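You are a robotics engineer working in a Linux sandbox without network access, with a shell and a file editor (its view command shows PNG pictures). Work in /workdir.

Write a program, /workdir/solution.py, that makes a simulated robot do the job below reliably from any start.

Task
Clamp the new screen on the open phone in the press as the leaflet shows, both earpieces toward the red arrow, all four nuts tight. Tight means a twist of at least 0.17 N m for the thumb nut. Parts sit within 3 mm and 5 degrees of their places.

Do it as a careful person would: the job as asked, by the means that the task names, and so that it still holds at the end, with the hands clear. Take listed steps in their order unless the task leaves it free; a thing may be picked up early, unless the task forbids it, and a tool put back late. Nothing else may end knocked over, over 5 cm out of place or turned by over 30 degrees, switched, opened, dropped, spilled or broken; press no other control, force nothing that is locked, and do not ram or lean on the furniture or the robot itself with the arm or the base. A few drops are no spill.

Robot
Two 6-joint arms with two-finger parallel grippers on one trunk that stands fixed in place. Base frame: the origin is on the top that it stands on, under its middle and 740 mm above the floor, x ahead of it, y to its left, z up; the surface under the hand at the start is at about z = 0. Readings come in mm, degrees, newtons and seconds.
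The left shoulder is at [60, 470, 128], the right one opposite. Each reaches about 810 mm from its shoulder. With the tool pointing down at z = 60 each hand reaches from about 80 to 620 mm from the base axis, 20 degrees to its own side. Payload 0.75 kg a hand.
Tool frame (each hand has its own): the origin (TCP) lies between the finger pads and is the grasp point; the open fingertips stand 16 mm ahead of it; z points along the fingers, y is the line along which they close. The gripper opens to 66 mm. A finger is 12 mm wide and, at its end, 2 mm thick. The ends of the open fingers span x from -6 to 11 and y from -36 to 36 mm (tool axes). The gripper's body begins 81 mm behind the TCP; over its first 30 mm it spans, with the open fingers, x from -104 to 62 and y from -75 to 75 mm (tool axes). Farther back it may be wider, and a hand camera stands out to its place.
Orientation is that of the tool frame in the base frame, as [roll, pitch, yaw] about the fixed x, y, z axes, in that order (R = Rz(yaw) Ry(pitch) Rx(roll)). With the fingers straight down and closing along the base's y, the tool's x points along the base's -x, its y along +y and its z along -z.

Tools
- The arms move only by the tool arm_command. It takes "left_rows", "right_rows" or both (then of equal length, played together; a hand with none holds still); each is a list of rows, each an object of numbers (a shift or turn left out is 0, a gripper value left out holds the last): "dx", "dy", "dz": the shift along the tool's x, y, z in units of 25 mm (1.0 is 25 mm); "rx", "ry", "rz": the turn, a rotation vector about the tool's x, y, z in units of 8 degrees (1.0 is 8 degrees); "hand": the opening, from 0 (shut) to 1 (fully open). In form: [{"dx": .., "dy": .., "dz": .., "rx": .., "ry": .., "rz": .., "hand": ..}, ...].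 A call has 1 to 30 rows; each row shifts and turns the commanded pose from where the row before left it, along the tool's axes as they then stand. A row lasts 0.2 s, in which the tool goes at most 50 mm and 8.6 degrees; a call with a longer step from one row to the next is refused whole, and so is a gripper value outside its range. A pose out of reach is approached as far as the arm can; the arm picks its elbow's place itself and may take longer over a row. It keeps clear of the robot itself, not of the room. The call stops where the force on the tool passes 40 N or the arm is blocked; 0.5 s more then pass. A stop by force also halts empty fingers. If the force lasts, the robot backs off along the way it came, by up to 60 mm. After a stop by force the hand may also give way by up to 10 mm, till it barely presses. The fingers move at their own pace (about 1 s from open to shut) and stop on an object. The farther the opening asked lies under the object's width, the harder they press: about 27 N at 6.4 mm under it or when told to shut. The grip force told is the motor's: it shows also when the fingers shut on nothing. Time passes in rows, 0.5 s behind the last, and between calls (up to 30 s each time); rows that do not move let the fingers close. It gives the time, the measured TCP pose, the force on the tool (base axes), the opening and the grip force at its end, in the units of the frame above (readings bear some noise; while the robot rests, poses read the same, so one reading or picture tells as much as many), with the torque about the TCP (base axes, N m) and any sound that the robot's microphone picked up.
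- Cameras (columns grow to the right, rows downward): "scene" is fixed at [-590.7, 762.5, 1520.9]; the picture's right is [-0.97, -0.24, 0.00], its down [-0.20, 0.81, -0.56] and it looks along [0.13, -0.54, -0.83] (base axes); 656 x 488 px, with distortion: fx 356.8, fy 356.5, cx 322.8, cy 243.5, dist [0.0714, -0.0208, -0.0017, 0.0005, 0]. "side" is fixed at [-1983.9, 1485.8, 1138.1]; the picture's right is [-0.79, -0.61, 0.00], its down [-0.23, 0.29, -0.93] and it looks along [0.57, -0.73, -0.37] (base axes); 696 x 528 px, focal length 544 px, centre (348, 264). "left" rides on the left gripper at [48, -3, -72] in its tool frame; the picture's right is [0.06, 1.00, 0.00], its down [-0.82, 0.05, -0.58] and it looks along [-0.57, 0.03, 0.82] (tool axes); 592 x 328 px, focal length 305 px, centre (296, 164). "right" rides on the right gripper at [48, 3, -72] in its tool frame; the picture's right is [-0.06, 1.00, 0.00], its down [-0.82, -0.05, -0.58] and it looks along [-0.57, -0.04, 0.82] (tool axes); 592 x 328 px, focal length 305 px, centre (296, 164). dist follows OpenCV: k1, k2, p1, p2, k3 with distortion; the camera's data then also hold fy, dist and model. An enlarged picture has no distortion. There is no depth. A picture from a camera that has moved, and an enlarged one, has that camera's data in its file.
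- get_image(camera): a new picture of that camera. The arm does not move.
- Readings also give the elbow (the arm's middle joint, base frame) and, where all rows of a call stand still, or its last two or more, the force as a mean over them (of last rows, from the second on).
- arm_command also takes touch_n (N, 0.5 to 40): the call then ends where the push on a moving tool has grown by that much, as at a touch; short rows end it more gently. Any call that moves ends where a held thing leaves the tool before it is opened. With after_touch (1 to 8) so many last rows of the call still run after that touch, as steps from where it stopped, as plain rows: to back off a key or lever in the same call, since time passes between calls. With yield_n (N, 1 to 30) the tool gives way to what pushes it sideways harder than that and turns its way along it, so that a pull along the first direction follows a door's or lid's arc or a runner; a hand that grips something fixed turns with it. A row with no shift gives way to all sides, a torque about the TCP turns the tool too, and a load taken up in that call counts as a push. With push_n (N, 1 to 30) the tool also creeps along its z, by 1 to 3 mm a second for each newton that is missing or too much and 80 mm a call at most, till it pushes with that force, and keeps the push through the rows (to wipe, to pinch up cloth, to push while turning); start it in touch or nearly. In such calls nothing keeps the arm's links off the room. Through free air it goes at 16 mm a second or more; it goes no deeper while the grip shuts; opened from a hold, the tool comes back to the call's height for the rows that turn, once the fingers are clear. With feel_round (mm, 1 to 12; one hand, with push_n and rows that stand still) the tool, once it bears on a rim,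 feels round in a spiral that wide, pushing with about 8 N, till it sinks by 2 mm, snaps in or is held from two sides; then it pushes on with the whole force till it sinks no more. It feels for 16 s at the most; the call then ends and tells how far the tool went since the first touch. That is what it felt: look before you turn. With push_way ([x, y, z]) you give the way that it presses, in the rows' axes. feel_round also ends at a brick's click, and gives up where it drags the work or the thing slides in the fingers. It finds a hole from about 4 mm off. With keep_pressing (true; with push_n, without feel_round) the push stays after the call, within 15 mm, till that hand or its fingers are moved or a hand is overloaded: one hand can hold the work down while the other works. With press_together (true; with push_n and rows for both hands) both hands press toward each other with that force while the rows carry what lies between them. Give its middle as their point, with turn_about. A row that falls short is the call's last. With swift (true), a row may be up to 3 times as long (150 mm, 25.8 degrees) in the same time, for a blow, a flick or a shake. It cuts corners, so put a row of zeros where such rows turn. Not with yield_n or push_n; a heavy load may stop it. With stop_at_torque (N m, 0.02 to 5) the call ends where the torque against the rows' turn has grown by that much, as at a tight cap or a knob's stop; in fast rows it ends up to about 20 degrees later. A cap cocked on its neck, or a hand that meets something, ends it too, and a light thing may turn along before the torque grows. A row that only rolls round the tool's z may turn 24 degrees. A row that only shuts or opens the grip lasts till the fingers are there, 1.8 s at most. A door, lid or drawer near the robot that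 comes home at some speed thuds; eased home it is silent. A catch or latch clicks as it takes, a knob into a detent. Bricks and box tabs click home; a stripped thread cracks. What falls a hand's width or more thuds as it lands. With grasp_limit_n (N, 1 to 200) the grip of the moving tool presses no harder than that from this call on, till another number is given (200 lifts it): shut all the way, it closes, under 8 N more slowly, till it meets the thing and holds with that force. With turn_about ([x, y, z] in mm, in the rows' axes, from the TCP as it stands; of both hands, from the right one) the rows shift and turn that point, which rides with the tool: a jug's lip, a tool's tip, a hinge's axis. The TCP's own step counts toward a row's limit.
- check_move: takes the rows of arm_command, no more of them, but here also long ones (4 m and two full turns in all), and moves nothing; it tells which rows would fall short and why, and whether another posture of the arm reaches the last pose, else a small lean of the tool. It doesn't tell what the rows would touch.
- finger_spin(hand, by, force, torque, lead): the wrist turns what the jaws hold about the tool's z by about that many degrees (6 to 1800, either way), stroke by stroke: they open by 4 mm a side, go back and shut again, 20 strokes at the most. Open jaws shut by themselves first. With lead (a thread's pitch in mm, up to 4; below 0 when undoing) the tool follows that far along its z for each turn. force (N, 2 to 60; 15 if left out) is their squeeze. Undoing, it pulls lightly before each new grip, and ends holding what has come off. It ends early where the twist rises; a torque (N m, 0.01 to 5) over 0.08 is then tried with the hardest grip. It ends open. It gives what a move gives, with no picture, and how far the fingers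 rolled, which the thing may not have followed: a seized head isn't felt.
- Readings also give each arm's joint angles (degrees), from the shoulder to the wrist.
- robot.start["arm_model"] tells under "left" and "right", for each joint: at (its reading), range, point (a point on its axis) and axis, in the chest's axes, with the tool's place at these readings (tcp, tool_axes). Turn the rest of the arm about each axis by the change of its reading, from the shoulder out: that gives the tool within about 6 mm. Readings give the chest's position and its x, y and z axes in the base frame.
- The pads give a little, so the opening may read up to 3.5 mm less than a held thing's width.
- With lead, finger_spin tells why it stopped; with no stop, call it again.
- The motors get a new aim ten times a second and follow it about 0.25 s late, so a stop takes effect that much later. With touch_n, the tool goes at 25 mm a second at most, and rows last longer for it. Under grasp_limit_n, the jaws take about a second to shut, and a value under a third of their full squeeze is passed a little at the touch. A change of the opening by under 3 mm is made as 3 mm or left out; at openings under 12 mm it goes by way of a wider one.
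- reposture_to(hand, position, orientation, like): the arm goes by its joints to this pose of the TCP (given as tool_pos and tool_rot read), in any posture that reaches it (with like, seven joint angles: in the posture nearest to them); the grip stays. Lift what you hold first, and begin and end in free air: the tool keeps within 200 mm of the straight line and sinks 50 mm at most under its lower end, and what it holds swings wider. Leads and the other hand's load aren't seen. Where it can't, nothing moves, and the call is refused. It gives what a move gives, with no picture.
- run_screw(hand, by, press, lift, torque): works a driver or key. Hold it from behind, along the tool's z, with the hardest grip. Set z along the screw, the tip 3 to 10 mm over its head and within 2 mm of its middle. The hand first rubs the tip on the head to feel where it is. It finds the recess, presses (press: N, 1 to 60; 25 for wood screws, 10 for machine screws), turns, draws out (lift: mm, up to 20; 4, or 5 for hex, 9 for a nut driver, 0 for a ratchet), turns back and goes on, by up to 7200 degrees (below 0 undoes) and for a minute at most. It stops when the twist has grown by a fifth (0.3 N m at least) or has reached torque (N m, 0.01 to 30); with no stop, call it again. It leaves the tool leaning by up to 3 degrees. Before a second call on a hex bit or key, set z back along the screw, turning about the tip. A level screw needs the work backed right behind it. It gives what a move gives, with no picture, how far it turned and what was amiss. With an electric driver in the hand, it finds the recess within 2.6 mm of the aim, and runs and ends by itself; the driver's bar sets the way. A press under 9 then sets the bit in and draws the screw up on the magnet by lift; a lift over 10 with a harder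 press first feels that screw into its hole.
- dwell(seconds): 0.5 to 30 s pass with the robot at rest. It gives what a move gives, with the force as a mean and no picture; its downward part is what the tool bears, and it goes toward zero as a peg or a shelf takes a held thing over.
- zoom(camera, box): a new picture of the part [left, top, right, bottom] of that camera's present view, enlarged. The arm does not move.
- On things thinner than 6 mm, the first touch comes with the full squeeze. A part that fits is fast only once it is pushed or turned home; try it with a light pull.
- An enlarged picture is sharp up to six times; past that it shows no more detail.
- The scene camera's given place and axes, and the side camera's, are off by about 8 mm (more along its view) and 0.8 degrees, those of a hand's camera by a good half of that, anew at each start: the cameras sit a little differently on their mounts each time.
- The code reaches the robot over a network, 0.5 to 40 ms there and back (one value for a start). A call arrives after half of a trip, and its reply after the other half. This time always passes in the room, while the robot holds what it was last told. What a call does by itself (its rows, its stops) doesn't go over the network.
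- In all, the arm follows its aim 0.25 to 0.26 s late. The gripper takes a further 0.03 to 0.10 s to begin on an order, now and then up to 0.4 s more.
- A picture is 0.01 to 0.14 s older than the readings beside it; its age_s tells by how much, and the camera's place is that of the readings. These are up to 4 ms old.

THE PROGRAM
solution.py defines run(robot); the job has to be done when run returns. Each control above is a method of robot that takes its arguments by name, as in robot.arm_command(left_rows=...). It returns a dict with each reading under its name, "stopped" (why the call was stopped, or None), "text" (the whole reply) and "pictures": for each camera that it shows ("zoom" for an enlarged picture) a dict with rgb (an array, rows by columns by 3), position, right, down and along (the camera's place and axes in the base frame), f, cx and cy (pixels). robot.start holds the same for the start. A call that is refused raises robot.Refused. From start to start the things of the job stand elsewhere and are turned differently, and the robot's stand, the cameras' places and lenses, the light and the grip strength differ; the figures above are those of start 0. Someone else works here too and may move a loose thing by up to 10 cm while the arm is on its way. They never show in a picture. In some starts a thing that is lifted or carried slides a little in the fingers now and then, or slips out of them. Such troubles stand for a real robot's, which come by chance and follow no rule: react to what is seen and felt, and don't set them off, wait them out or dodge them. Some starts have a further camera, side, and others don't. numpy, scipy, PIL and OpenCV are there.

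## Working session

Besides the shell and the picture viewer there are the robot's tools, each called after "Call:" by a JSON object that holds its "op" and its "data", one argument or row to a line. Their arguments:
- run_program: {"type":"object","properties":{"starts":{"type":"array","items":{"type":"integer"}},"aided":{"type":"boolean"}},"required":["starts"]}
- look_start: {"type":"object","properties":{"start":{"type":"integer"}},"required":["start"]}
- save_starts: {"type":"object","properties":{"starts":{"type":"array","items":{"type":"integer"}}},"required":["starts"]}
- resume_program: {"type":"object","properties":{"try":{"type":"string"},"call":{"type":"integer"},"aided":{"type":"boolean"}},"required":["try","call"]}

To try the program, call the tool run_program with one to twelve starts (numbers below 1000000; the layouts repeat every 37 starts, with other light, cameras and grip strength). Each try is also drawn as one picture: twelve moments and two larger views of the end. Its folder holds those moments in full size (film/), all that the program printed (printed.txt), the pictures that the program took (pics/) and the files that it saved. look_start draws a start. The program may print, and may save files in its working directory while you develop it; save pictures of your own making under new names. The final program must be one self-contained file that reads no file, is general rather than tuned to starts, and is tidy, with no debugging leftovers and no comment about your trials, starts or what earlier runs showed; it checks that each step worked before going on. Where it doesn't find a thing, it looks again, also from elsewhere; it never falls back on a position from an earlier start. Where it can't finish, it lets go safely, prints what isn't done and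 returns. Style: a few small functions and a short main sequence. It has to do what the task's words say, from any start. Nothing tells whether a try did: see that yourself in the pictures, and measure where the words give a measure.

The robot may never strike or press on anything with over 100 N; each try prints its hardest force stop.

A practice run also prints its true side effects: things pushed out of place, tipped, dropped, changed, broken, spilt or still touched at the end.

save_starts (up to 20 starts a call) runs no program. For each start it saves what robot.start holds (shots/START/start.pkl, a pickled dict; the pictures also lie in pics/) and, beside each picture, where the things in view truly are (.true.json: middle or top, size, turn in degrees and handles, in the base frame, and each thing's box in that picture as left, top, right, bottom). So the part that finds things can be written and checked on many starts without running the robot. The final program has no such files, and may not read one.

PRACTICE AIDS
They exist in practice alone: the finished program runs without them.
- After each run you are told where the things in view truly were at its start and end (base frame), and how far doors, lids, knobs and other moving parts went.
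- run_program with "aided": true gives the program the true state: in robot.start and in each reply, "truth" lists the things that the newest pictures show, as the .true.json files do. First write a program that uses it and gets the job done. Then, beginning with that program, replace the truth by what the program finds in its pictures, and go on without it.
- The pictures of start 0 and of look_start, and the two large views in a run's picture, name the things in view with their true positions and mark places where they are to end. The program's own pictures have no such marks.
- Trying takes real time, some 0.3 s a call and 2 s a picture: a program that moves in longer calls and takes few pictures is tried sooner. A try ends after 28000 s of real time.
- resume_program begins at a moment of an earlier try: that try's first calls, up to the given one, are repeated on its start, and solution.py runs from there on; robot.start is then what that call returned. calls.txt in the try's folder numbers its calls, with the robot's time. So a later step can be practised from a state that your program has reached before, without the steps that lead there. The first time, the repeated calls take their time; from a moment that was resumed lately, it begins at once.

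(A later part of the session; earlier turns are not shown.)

View /workdir/pics/m1.png

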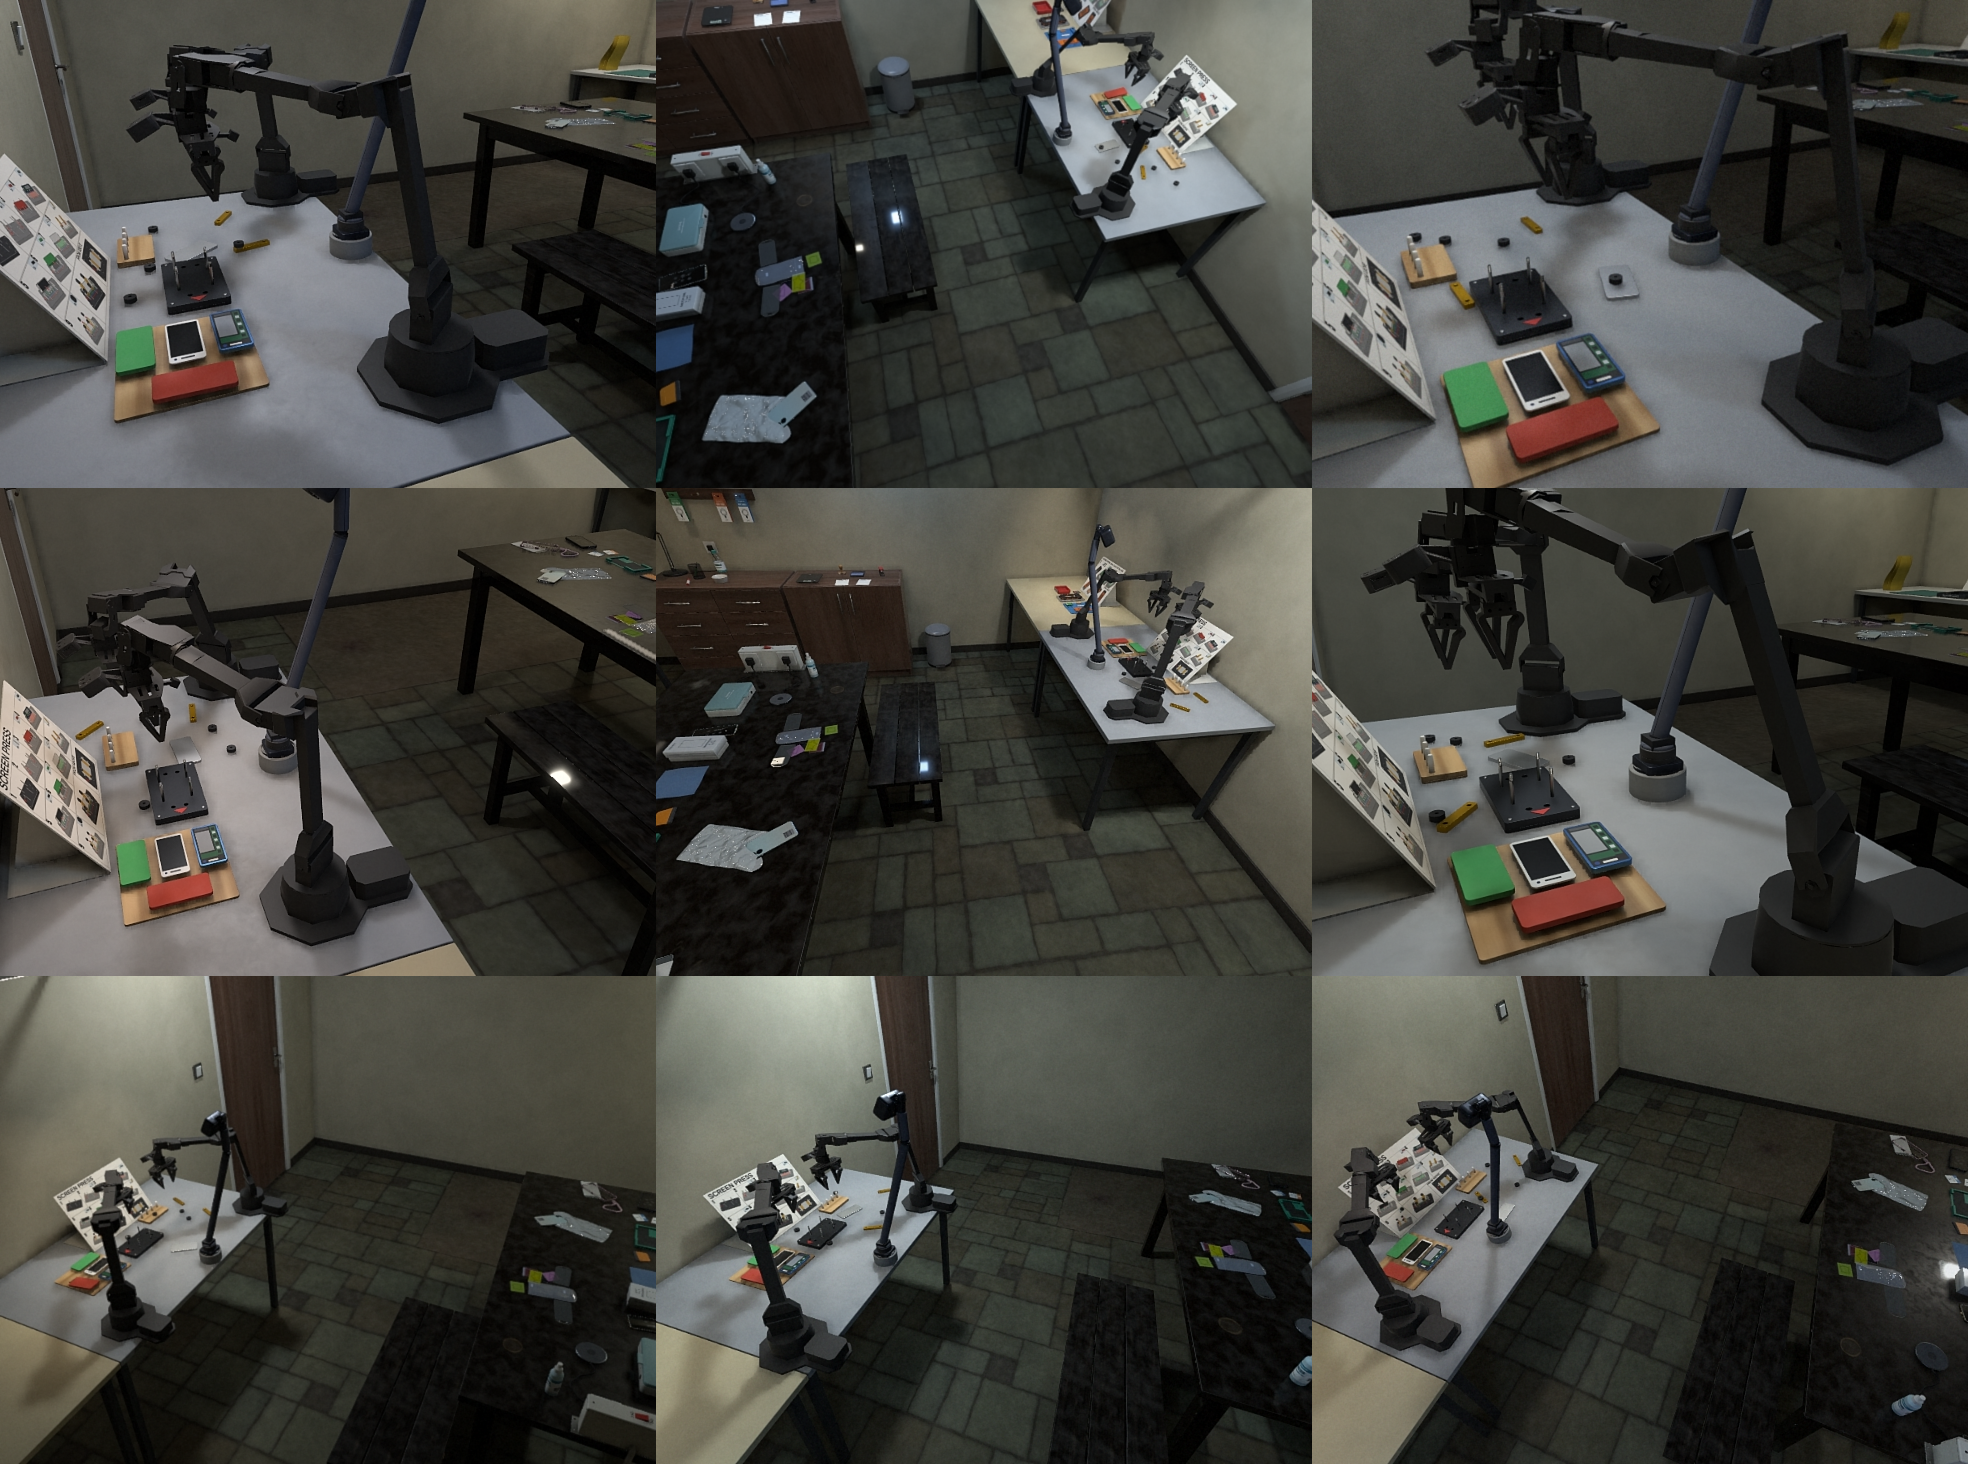

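```bash
cd /workdir; ls runs/002_start0 runs/002_start0/*/; cat runs/002_start0/calls.txt
```

```text
runs/002_start0:
calls.txt
film
film.png
pics
printed.txt
solution.py
z1.png

runs/002_start0/film/:
00_0s.png
01_0s.png
02_0s.png
03_0s.png
04_0s.png
05_0s.png
06_0s.png
07_0s.png
08_0s.png
09_0s.png
10_0s.png
11_0s.png

runs/002_start0/pics/:
000_left.json
000_left.png
000_right.json
000_right.png
000_scene.json
000_scene.png
000_side.json
000_side.png
001_zoom.json
001_zoom.png
002_zoom.json
002_zoom.png
003_zoom.json
003_zoom.png
004_zoom.json
004_zoom.png
005_zoom.json
005_zoom.png
006_zoom.json
006_zoom.png
007_zoom.json
007_zoom.png
1 0.1 s zoom
2 0.3 s zoom
3 0.3 s zoom
4 0.3 s zoom
5 0.3 s zoom
6 0.4 s zoom
7 0.4 s zoom
```

```bash
cd /workdir; cat > mont.py <<'EOF'
import sys
from PIL import Image, ImageDraw
def mont(files,out,cols=2,scale=1.0):
    ims=[Image.open(f).convert('RGB') for f in files]
    ims=[i.resize((int(i.width*scale),int(i.height*scale)),Image.LANCZOS) if scale!=1 else i for i in ims]
    w=max(i.width for i in ims);h=max(i.height for i in ims)
    rows=(len(ims)+cols-1)//cols
    W=Image.new('RGB',(w*cols,h*rows))
    for k,i in enumerate(ims):
        ImageDraw.Draw(i).text((3,3),files[k][-34:],fill=(255,255,0))
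        W.paste(i,((k%cols)*w,(k//cols)*h))
    W.save(out)
if __name__=='__main__':
    mont(sys.argv[4:],sys.argv[1],int(sys.argv[2]),float(sys.argv[3]))
EOF
python mont.py pics/m.png 3 1 runs/002_start0/pics/00[1-7]_zoom.png
```

```text
(no output)
```

View /workdir/pics/m.png

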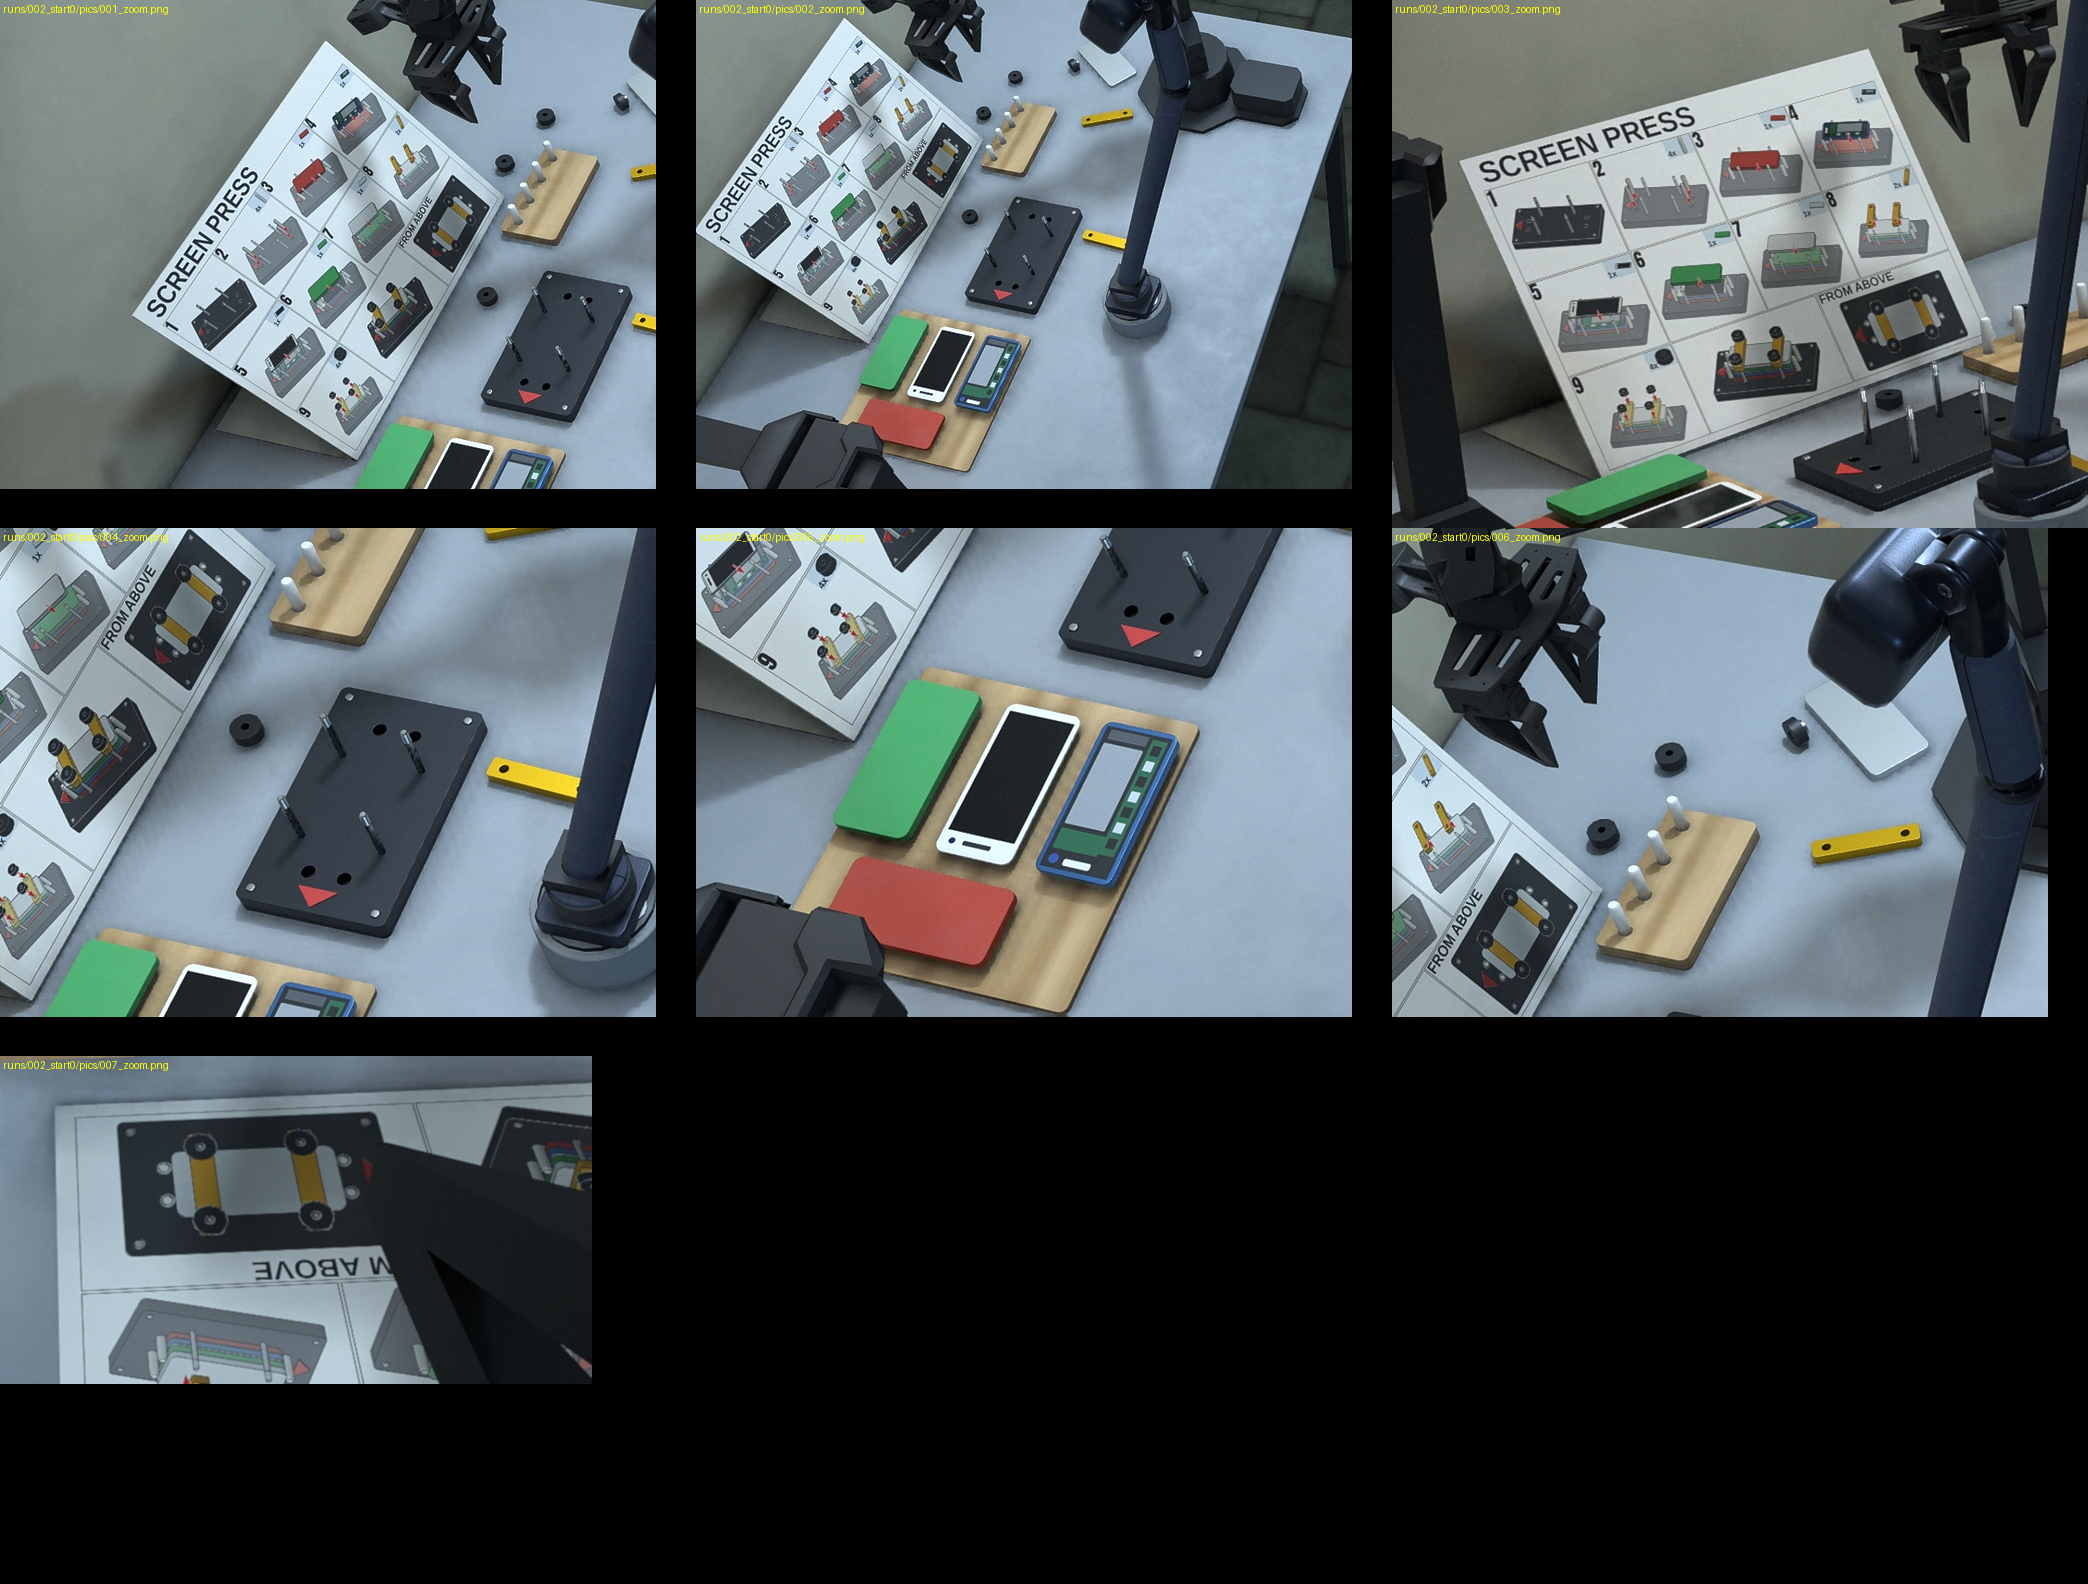

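```bash
cd /workdir; python - <<'EOF'
import json,pickle
for i in range(20):
    T={}
    for c in ['scene','left','right','side']:
        try:
            for t in json.load(open(f'shots/{i}/pics/000_{c}.true.json'))['things']:
                T[(t['name'],tuple(t['centre']))]=t
        except FileNotFoundError: pass
    d=pickle.load(open(f'shots/{i}/start.pkl','rb'))
    print(i, 'cams',{k:(list(map(int,v['position'])),v['rgb'].shape[:2],round(v['f'])) for k,v in d['pictures'].items() if k in('scene','side')}, 'L',d['left_tool_pos'],'R',d['right_tool_pos'], d['pictures']['left']['rgb'].shape, d['pictures']['left']['f'])
    s=''
    for (n,c),t in T.items():
        if n=='guide pin' and t['tilt']==0 and 'pin' in s: continue
        s+=f" {n.split()[-1]}{tuple(int(x) for x in c)}y{int(t['yaw'])}"+(f"T{t['tilt']}" if t['tilt'] else '')
    print('   ',s)
EOF
cat > solution.py <<'EOF'
import numpy as np
def run(robot):
    for r in range(3):
        for c in range(3):
            x0=115+c*28+r*5; y0=222+r*21-c*6
            robot.zoom(camera="side", box=[x0-6,y0-4,x0+38,y0+29])
EOF
```

```text
0 cams {'scene': ([-590, 762, 1520], (488, 656), 357), 'side': ([-1983, 1485, 1138], (528, 696), 544)} L [396.2, 470.5, 237.5] R [338.7, -246.6, 241.2] (328, 592, 3) 305.3
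     bed(273, 272, 18)y0 phone(180, 164, 18)y-90 screen(258, 164, 15)y-90 pad(336, 164, 18)y-90 plate(246, -491, 4)y142 pin(348, -224, 26)y90 bar(95, -113, 5)y-93 bar(195, -362, 5)y-63 nut(339, -104, 7)y98 nut(297, -463, 12)y-33T90 nut(413, -319, 7)y-62 nut(393, -412, 7)y10 leaflet(487, -56, 133)y-90
1 cams {'scene': ([420, 1043, 518], (488, 656), 528), 'side': ([-170, 1229, 727], (528, 696), 434)} L [323.7, 143.8, 240.1] R [323.8, -143.3, 240.1] (328, 592, 3) 305.3
     bed(404, 383, 18)y-2 phone(330, 264, 18)y-90 screen(408, 264, 15)y-90 pad(486, 264, 18)y-90 plate(355, -127, 4)y-142 pin(498, -124, 26)y90 bar(215, -108, 5)y102 bar(248, -327, 5)y149 nut(247, -99, 17)y-142 nut(433, -304, 7)y91 nut(493, 65, 7)y109 nut(451, -68, 7)y179 leaflet(628, 53, 133)y-90
2 cams {'scene': ([-863, -1434, 1401], (488, 656), 377), 'side': ([439, -1722, 502], (528, 696), 385)} L [347.1, 68.5, 238.7] R [343.1, -239.7, 240.8] (328, 592, 3) 305.3
     bed(439, 272, 17)y-2T7 phone(330, 163, 18)y-91 screen(408, 164, 15)y-90 pad(486, 164, 18)y-90 plate(210, -110, 4)y-174 pin(498, -224, 26)y90 bar(297, -334, 5)y157 bar(366, -190, 5)y119 nut(206, -236, 7)y-147 nut(410, -445, 7)y12 nut(360, -324, 7)y-94 leaflet(637, -56, 133)y-90
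3 cams {'scene': ([580, 919, 502], (488, 656), 590), 'side': ([-613, 1650, 570], (528, 696), 515)} L [324.1, 144.2, 239.7] R [311.8, -168.2, 272.1] (328, 592, 3) 305.3
     bed(408, 374, 18)y0 phone(330, 264, 18)y-90 screen(408, 264, 15)y-90 pad(486, 264, 18)y-90 plate(185, 43, 4)y-106 pin(498, -124, 26)y90 bar(242, -295, 5)y-175 bar(445, -34, 5)y5 nut(323, -220, 7)y130 nut(428, -286, 7)y32 nut(480, -332, 7)y-125 nut(194, 54, 15)y166 leaflet(633, 66, 133)y-90
4 cams {'scene': ([346, 1325, 977], (488, 656), 647), 'side': ([-1556, 962, 590], (528, 696), 401)} L [292.5, 199.9, 298.7] R [341.1, -95.9, 239.5] (328, 592, 3) 305.3
     bed(308, 374, 18)y0 phone(230, 264, 18)y-90 screen(308, 264, 15)y-90 pad(386, 264, 18)y-90 plate(219, -127, 4)y-85 pin(398, -124, 26)y90 bar(167, -313, 5)y-7 bar(447, -311, 5)y-46 nut(103, -91, 7)y25 nut(344, 70, 7)y-26 nut(130, -207, 7)y-160 nut(302, -322, 7)y173 leaflet(531, 56, 133)y-89
5 cams {'scene': ([-956, -1770, 1038], (488, 656), 350), 'side': ([-1893, 1394, 1144], (528, 696), 586)} L [335.1, 116.0, 260.9] R [310.7, -169.5, 291.3] (328, 592, 3) 305.3
     bed(258, 274, 18)y0 phone(182, 168, 18)y-90 screen(258, 164, 15)y-90 pad(336, 164, 18)y-90 plate(115, -218, 4)y-59 pin(348, -224, 26)y90 bar(398, -401, 5)y6 bar(245, -469, 5)y44 nut(322, -77, 7)y-72 leaflet(487, -56, 133)y-90
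6 cams {'scene': ([426, 842, 422], (488, 656), 587), 'side': ([-1354, 1021, 566], (528, 696), 388)} L [280.1, 75.4, 281.0] R [307.4, -175.5, 240.7] (328, 592, 3) 305.3
     bed(258, 274, 18)y0 phone(180, 164, 18)y-90 screen(258, 164, 15)y-90 pad(336, 164, 18)y-90 plate(185, -240, 4)y118 pin(348, -224, 26)y90 bar(333, -37, 5)y-42 bar(182, -368, 5)y103 nut(327, -440, 7)y105 nut(98, -189, 7)y-138 nut(278, -399, 7)y71 nut(363, -45, 7)y-170 leaflet(487, -56, 133)y-90
7 cams {'scene': ([-1292, 1535, 1493], (488, 656), 534), 'side': ([-588, 1655, 565], (528, 696), 519)} L [321.2, 150.3, 240.7] R [320.0, -152.4, 240.4] (328, 592, 3) 305.3
     bed(380, 379, 17)y4T7 phone(330, 264, 18)y-90 screen(413, 260, 15)y-90 pad(486, 264, 18)y-90 plate(162, -16, 4)y34 pin(498, -124, 26)y90 bar(232, -312, 5)y65 bar(440, -340, 5)y70 nut(454, 31, 7)y106 nut(287, -222, 7)y63 nut(361, -263, 7)y75 nut(455, -168, 21)y-60 leaflet(618, -30, 133)y-89
8 cams {'scene': ([-745, 983, 1052], (488, 656), 356), 'side': ([-1564, 666, 803], (528, 696), 399)} L [331.1, 126.7, 239.5] R [326.8, -139.0, 240.1] (328, 592, 3) 305.3
     bed(405, 273, 18)y1 phone(330, 164, 18)y-90 screen(408, 164, 15)y-90 pad(486, 164, 18)y-90 plate(366, -257, 4)y-108 pin(498, -224, 26)y90 bar(177, -176, 5)y119 bar(301, -504, 5)y-48 nut(496, -35, 7)y-104 nut(291, -4, 7)y51 leaflet(637, -56, 133)y-90
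9 cams {'scene': ([-950, 744, 1372], (488, 656), 375), 'side': ([-1695, 812, 635], (528, 696), 385)} L [328.0, 134.9, 266.6] R [312.9, -166.5, 281.1] (328, 592, 3) 305.3
     bed(258, 324, 18)y0 phone(180, 214, 18)y-90 screen(258, 214, 15)y-90 pad(336, 214, 18)y-90 plate(62, -115, 4)y-86 pin(348, -174, 26)y90 bar(218, -160, 5)y-112 bar(209, -458, 5)y-128 nut(206, -146, 17)y-11 nut(105, -298, 7)y-117 nut(328, -364, 7)y169 leaflet(482, -30, 133)y-90
10 cams {'scene': ([279, 1044, 436], (488, 656), 515), 'side': ([-976, 1202, 430], (528, 696), 398)} L [278.7, 80.3, 281.8] R [355.9, -220.3, 241.0] (328, 592, 3) 305.3
     bed(312, 283, 18)y0 phone(230, 164, 18)y-90 screen(308, 167, 15)y-92 pad(386, 164, 18)y-90 plate(198, -352, 4)y-3 pin(398, -224, 26)y90 bar(141, -76, 5)y50 bar(474, -455, 5)y-150 nut(173, -255, 7)y138 nut(296, -182, 7)y-162 nut(226, -337, 15)y167 nut(307, -420, 7)y50 leaflet(537, -56, 133)y-90
11 cams {'scene': ([-1361, 389, 1432], (488, 656), 372), 'side': ([-1469, 1262, 901], (528, 696), 497)} L [288.8, 26.0, 238.4] R [346.0, -235.8, 241.1] (328, 592, 3) 305.3
     bed(258, 274, 18)y0 phone(180, 164, 18)y-90 screen(260, 162, 15)y-91 pad(336, 164, 18)y-90 plate(187, -199, 4)y-171 pin(348, -224, 26)y90 bar(240, -324, 5)y-26 bar(186, -425, 5)y0 nut(386, -296, 7)y-143 nut(309, -443, 7)y-123 nut(48, -171, 7)y63 leaflet(487, -56, 133)y-90
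12 cams {'scene': ([-1315, 924, 1032], (488, 656), 368), 'side': ([-579, -1973, 662], (528, 696), 357)} L [350.7, 227.6, 240.5] R [274.2, -95.2, 291.0] (328, 592, 3) 305.3
     bed(253, 327, 18)y-6 phone(181, 212, 18)y-90 screen(258, 214, 15)y-90 pad(336, 214, 18)y-90 plate(53, -124, 4)y-134 pin(348, -174, 26)y90 bar(306, 7, 5)y0 bar(499, -307, 5)y-165 nut(262, -169, 7)y114 nut(352, -112, 7)y-114 leaflet(487, -6, 133)y-90
13 cams {'scene': ([-1480, 853, 1378], (488, 656), 429), 'side': ([-772, -1863, 854], (528, 696), 387)} L [332.1, 124.5, 277.7] R [317.7, -156.8, 240.6] (328, 592, 3) 305.3
     bed(433, 279, 18)y5 phone(328, 166, 18)y-89 screen(408, 164, 15)y-90 pad(486, 164, 18)y-90 plate(151, -77, 4)y-156 pin(498, -224, 26)y90 bar(293, -266, 5)y106 bar(375, -352, 5)y-114 nut(349, -185, 7)y-104 nut(424, -173, 7)y85T180 nut(291, -395, 7)y81 leaflet(630, -76, 133)y-89
14 cams {'scene': ([-1422, 733, 1130], (488, 656), 363), 'side': ([-1841, 1189, 523], (528, 696), 472)} L [303.4, 183.2, 240.4] R [345.1, -79.6, 238.8] (328, 592, 3) 305.3
     bed(258, 324, 18)y0 phone(180, 218, 18)y-92 screen(258, 214, 15)y-90 pad(336, 214, 18)y-90 plate(171, -236, 4)y116 pin(348, -174, 26)y90 bar(338, 67, 5)y-17 bar(193, -390, 5)y-57 nut(145, 74, 7)y-126 leaflet(479, -1, 133)y-90
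15 cams {'scene': ([-627, 964, 1119], (488, 656), 368), 'side': ([-1489, 926, 733], (528, 696), 390)} L [328.2, 134.3, 267.2] R [323.0, -144.0, 240.3] (328, 592, 3) 305.3
     bed(207, 283, 18)y-1 phone(130, 164, 18)y-90 screen(208, 164, 15)y-90 pad(286, 164, 18)y-90 plate(45, -291, 4)y-25 bar(287, -85, 5)y0 bar(38, -169, 5)y-104 nut(144, -186, 7)y150 nut(255, 24, 7)y-84 nut(308, -433, 7)y-85 leaflet(437, -56, 133)y-90
16 cams {'scene': ([394, 882, 593], (488, 656), 575), 'side': ([-1524, 1365, 680], (528, 696), 480)} L [297.7, 192.5, 304.8] R [289.3, -22.8, 238.4] (328, 592, 3) 305.3
     bed(233, 333, 18)y0 phone(180, 214, 18)y-90 screen(261, 215, 15)y-91 pad(336, 214, 18)y-90 plate(123, -176, 4)y-136 pin(348, -174, 26)y90 bar(303, 121, 5)y-90 bar(226, -384, 5)y-80 nut(65, -79, 7)y164 nut(300, -20, 7)y-26 nut(251, -297, 7)y-60 nut(299, -108, 7)y0 leaflet(485, 25, 133)y-90
17 cams {'scene': ([291, 1036, 451], (488, 656), 528), 'side': ([-1503, 1048, 498], (528, 696), 390)} L [275.3, 91.5, 275.9] R [276.2, -88.3, 286.3] (328, 592, 3) 305.3
     bed(255, 370, 18)y0 phone(180, 264, 18)y-90 screen(258, 264, 15)y-90 pad(336, 264, 18)y-90 plate(60, -207, 4)y99 pin(348, -124, 26)y90 bar(133, -324, 5)y-112 bar(112, 92, 5)y87 nut(312, -287, 7)y-77 nut(209, -205, 7)y146 nut(103, -102, 7)y51 nut(307, -344, 7)y66 leaflet(487, 44, 133)y-90
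18 cams {'scene': ([330, 1407, 579], (488, 656), 647), 'side': ([-2076, 1543, 658], (528, 696), 587)} L [304.3, 181.8, 278.4] R [322.2, -148.2, 240.7] (328, 592, 3) 305.3
     bed(258, 374, 18)y0 phone(180, 264, 18)y-90 screen(258, 264, 15)y-90 pad(336, 264, 18)y-90 plate(350, -369, 4)y98 pin(348, -124, 26)y90 bar(87, -145, 5)y-52 bar(185, -338, 5)y167 nut(108, -58, 7)y12 nut(241, -273, 7)y-69 nut(213, -110, 7)y-78 nut(325, -86, 7)y94 leaflet(481, 38, 133)y-89
19 cams {'scene': ([-1105, -1546, 1195], (488, 656), 354), 'side': ([-1544, 699, 786], (528, 696), 398)} L [345.4, 79.7, 239.5] R [291.4, -750.9, 229.0] (328, 592, 3) 305.3
     bed(408, 274, 18)y0 phone(330, 164, 18)y-90 screen(408, 164, 15)y-90 pad(486, 164, 18)y-90 plate(320, -203, 4)y-34 pin(498, -224, 26)y90 bar(464, -154, 5)y111 bar(158, -26, 5)y-27 leaflet(627, -67, 133)y-90
```

Call:
{"op": "run_program", "data": {
  "starts": [0]
}}

```text
start 0: the program ran to its end; ended at 0 s after 9 calls; force stops 0; side effects: none; picture: runs/003_start0/film.png
truly, at the start (base frame, mm): press bed middle [273.0, 272.0, 18.0], turned 0.0 degrees; open phone middle [180.0, 164.0, 18.0], turned -90.0 degrees; new screen middle [258.0, 164.0, 15.0], turned -90.0 degrees; press pad middle [336.0, 164.0, 18.0], turned -90.0 degrees; pressure plate middle [246.0, -491.0, 4.0], turned 142.0 degrees; guide pin middle [348.0, -224.0, 26.0], turned 90.0 degrees; guide pin middle [348.0, -262.0, 26.0], turned 90.0 degrees; guide pin middle [348.0, -300.0, 26.0], turned 90.0 degrees; guide pin middle [348.0, -338.0, 26.0], turned 90.0 degrees; clamp bar middle [95.0, -113.0, 5.0], turned -93.0 degrees; clamp bar middle [195.0, -362.0, 5.0], turned -63.0 degrees; thumb nut middle [339.0, -104.0,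 7.0], turned 98.0 degrees; thumb nut middle [297.0, -463.0, 12.0], turned -33.0 degrees; thumb nut middle [413.0, -319.0, 7.0], turned -62.0 degrees; thumb nut middle [393.0, -412.0, 7.0], turned 10.0 degrees; leaflet middle [487.0, -56.0, 133.0], turned -90.0 degrees
truly, at the end (base frame, mm): press bed middle [273.0, 272.0, 18.0], turned 0.0 degrees; open phone middle [180.0, 164.0, 18.0], turned -90.0 degrees; new screen middle [258.0, 164.0, 15.0], turned -90.0 degrees; press pad middle [336.0, 164.0, 18.0], turned -90.0 degrees; pressure plate middle [246.0, -491.0, 4.0], turned 142.0 degrees; guide pin middle [348.0, -224.0, 26.0], turned 90.0 degrees; guide pin middle [348.0, -262.0, 26.0], turned 90.0 degrees; guide pin middle [348.0, -300.0, 26.0], turned 90.0 degrees; guide pin middle [348.0, -338.0, 26.0], turned 90.0 degrees; clamp bar middle [95.0, -113.0, 5.0], turned -93.0 degrees; clamp bar middle [195.0, -362.0, 5.0], turned -63.0 degrees; thumb nut middle [339.0, -104.0, 7.0], turned 98.0 degrees; thumb nut middle [297.0, -463.0, 12.0], turned -33.0 degrees; thumb nut middle [413.0, -319.0, 7.0], turned -62.0 degrees; thumb nut middle [393.0, -412.0, 7.0], turned 10.0 degrees; leaflet middle [487.0, -56.0, 133.0], turned -90.0 degrees
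```

```bash
cd /workdir; python mont.py pics/m.png 3 0.95 runs/003_start0/pics/00[1-9]_zoom.png
```

```text
(no output)
```

View /workdir/pics/m.png

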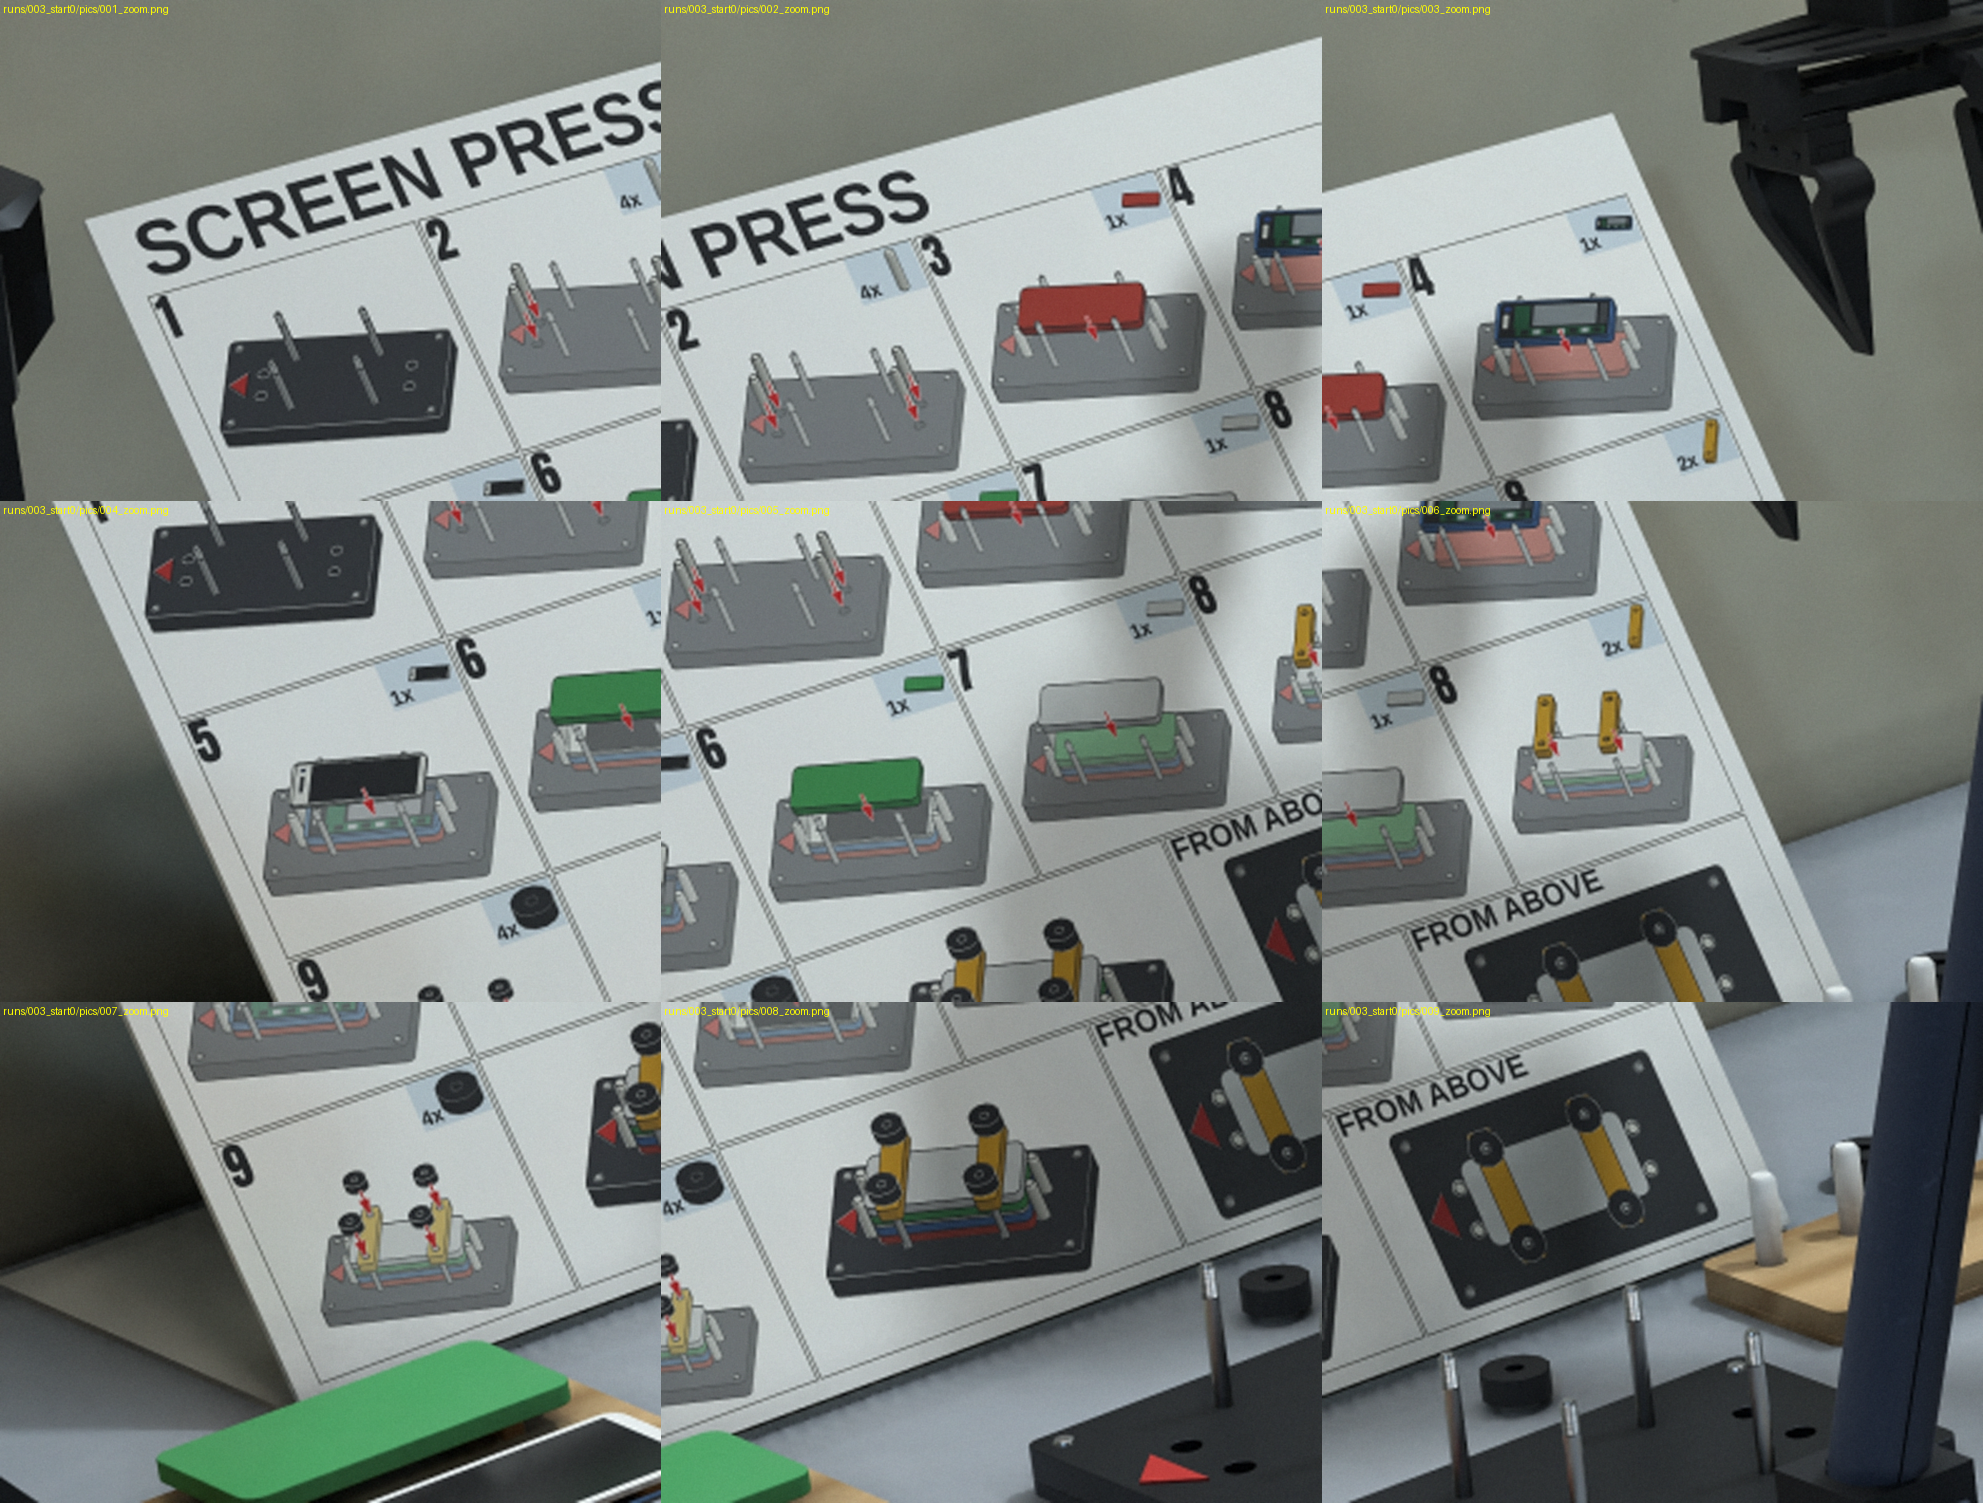

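```bash
mkdir -p /workdir/dev; cd /workdir; cat > dev/x0.py <<'EOF'
import numpy as np, time, pickle
from scipy.spatial.transform import Rotation as Rot
np.set_printoptions(precision=2,suppress=True,linewidth=200)
def rpy(a): return Rot.from_euler('xyz',a,degrees=True).as_matrix()
def down(yaw,tilt=0):
    return Rot.from_euler('z',yaw,degrees=True).as_matrix()@np.diag([-1.,1,-1])@Rot.from_euler('y',-tilt,degrees=True).as_matrix()
class X:
    def __init__(s,robot):
        s.r=robot; s.last=robot.start; s.log=[]
        s.cmd={h:s.pose(h) for h in('left','right')}
    def pose(s,h): return np.array(s.last[h+'_tool_pos']),rpy(s.last[h+'_tool_rot'])
    def rows(s,h,P,R,step=40,ang=8):
        p0,R0=s.cmd[h]; P=np.array(P,float)
        w=Rot.from_matrix(R0.T@R).as_rotvec(degrees=True)
        n=max(1,int(np.ceil(max(np.linalg.norm(P-p0)/step,np.linalg.norm(w)/ang))))
        rows=[];Rk=R0
        for k in range(n):
            d=Rk.T@(P-p0)/n/25; r=w/n/8
            rows.append(dict(dx=d[0],dy=d[1],dz=d[2],rx=r[0],ry=r[1],rz=r[2]))
            Rk=Rk@Rot.from_rotvec(w/n,degrees=True).as_matrix()
        return rows
    def move(s,h,P,R,hand=None,step=40,pad=0,**kw):
        rows=s.rows(h,P,R,step)+[dict(dx=0) for _ in range(pad)]
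        if hand is not None: rows[0]['hand']=hand
        t=time.time()
        for i in range(0,len(rows),30):
            s.last=s.r.arm_command(**{h+'_rows':rows[i:i+30]},**kw)
        s.cmd[h]=(np.array(P,float),R)
        p,Q=s.pose(h)
        print(h,'cmd',np.array(P),'err',p-P,'rot',Rot.from_matrix(Q@R.T).as_rotvec(degrees=True),'F',s.last[h+'_contact_force'],'stop',s.last['stopped'],'t',s.last['clock'],'real %.1f'%(time.time()-t),list(s.last.get('pictures',{})))
    def pic(s,h):
        t=time.time();r=s.r.get_image(camera=h)
        s.log.append((dict(s.last,pictures=None),r['pictures'][h],h)); print('pic %.1f'%(time.time()-t))
        return r
EOF
cat dev/x0.py > solution.py; cat >> solution.py <<'EOF'
def run(robot):
    x=X(robot)
    x.move('left',[300,300,250],down(0))
    print(x.last['text'])
    x.move('right',[330,-20,200],down(50))
    r=x.pic('right'); print(r['text'], list(r))
    x.move('right',[330,-20,200],down(50))
    x.move('right',[330,-20,200],down(50),pad=5)
    for i in range(8):
        x.move('right',[331+i,-20,200],down(50))
    for i in range(8):
        x.move('right',[337-i,-20,200],down(50))
    for i in range(8):
        x.move('right',[330,-20,199-i],down(50))
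    for i in range(8):
        x.move('right',[330,-20,193+i],down(50))
    x.move('right',[380,-20,140],down(90))
    x.pic('right')
    x.move('right',[380,0,120],down(0))
    x.pic('right')
    x.move('right',[450,-170,120],down(0))
    x.pic('right')
    x.move('right',[330,-200,250],down(50))
    x.move('left',[400,80,140],down(-90))
    x.pic('left')
    x.move('left',[408,264,100],down(-90))
    x.pic('left')
    pickle.dump(x.log,open('log.pkl','wb'))
EOF
```

```text
(no output)
```

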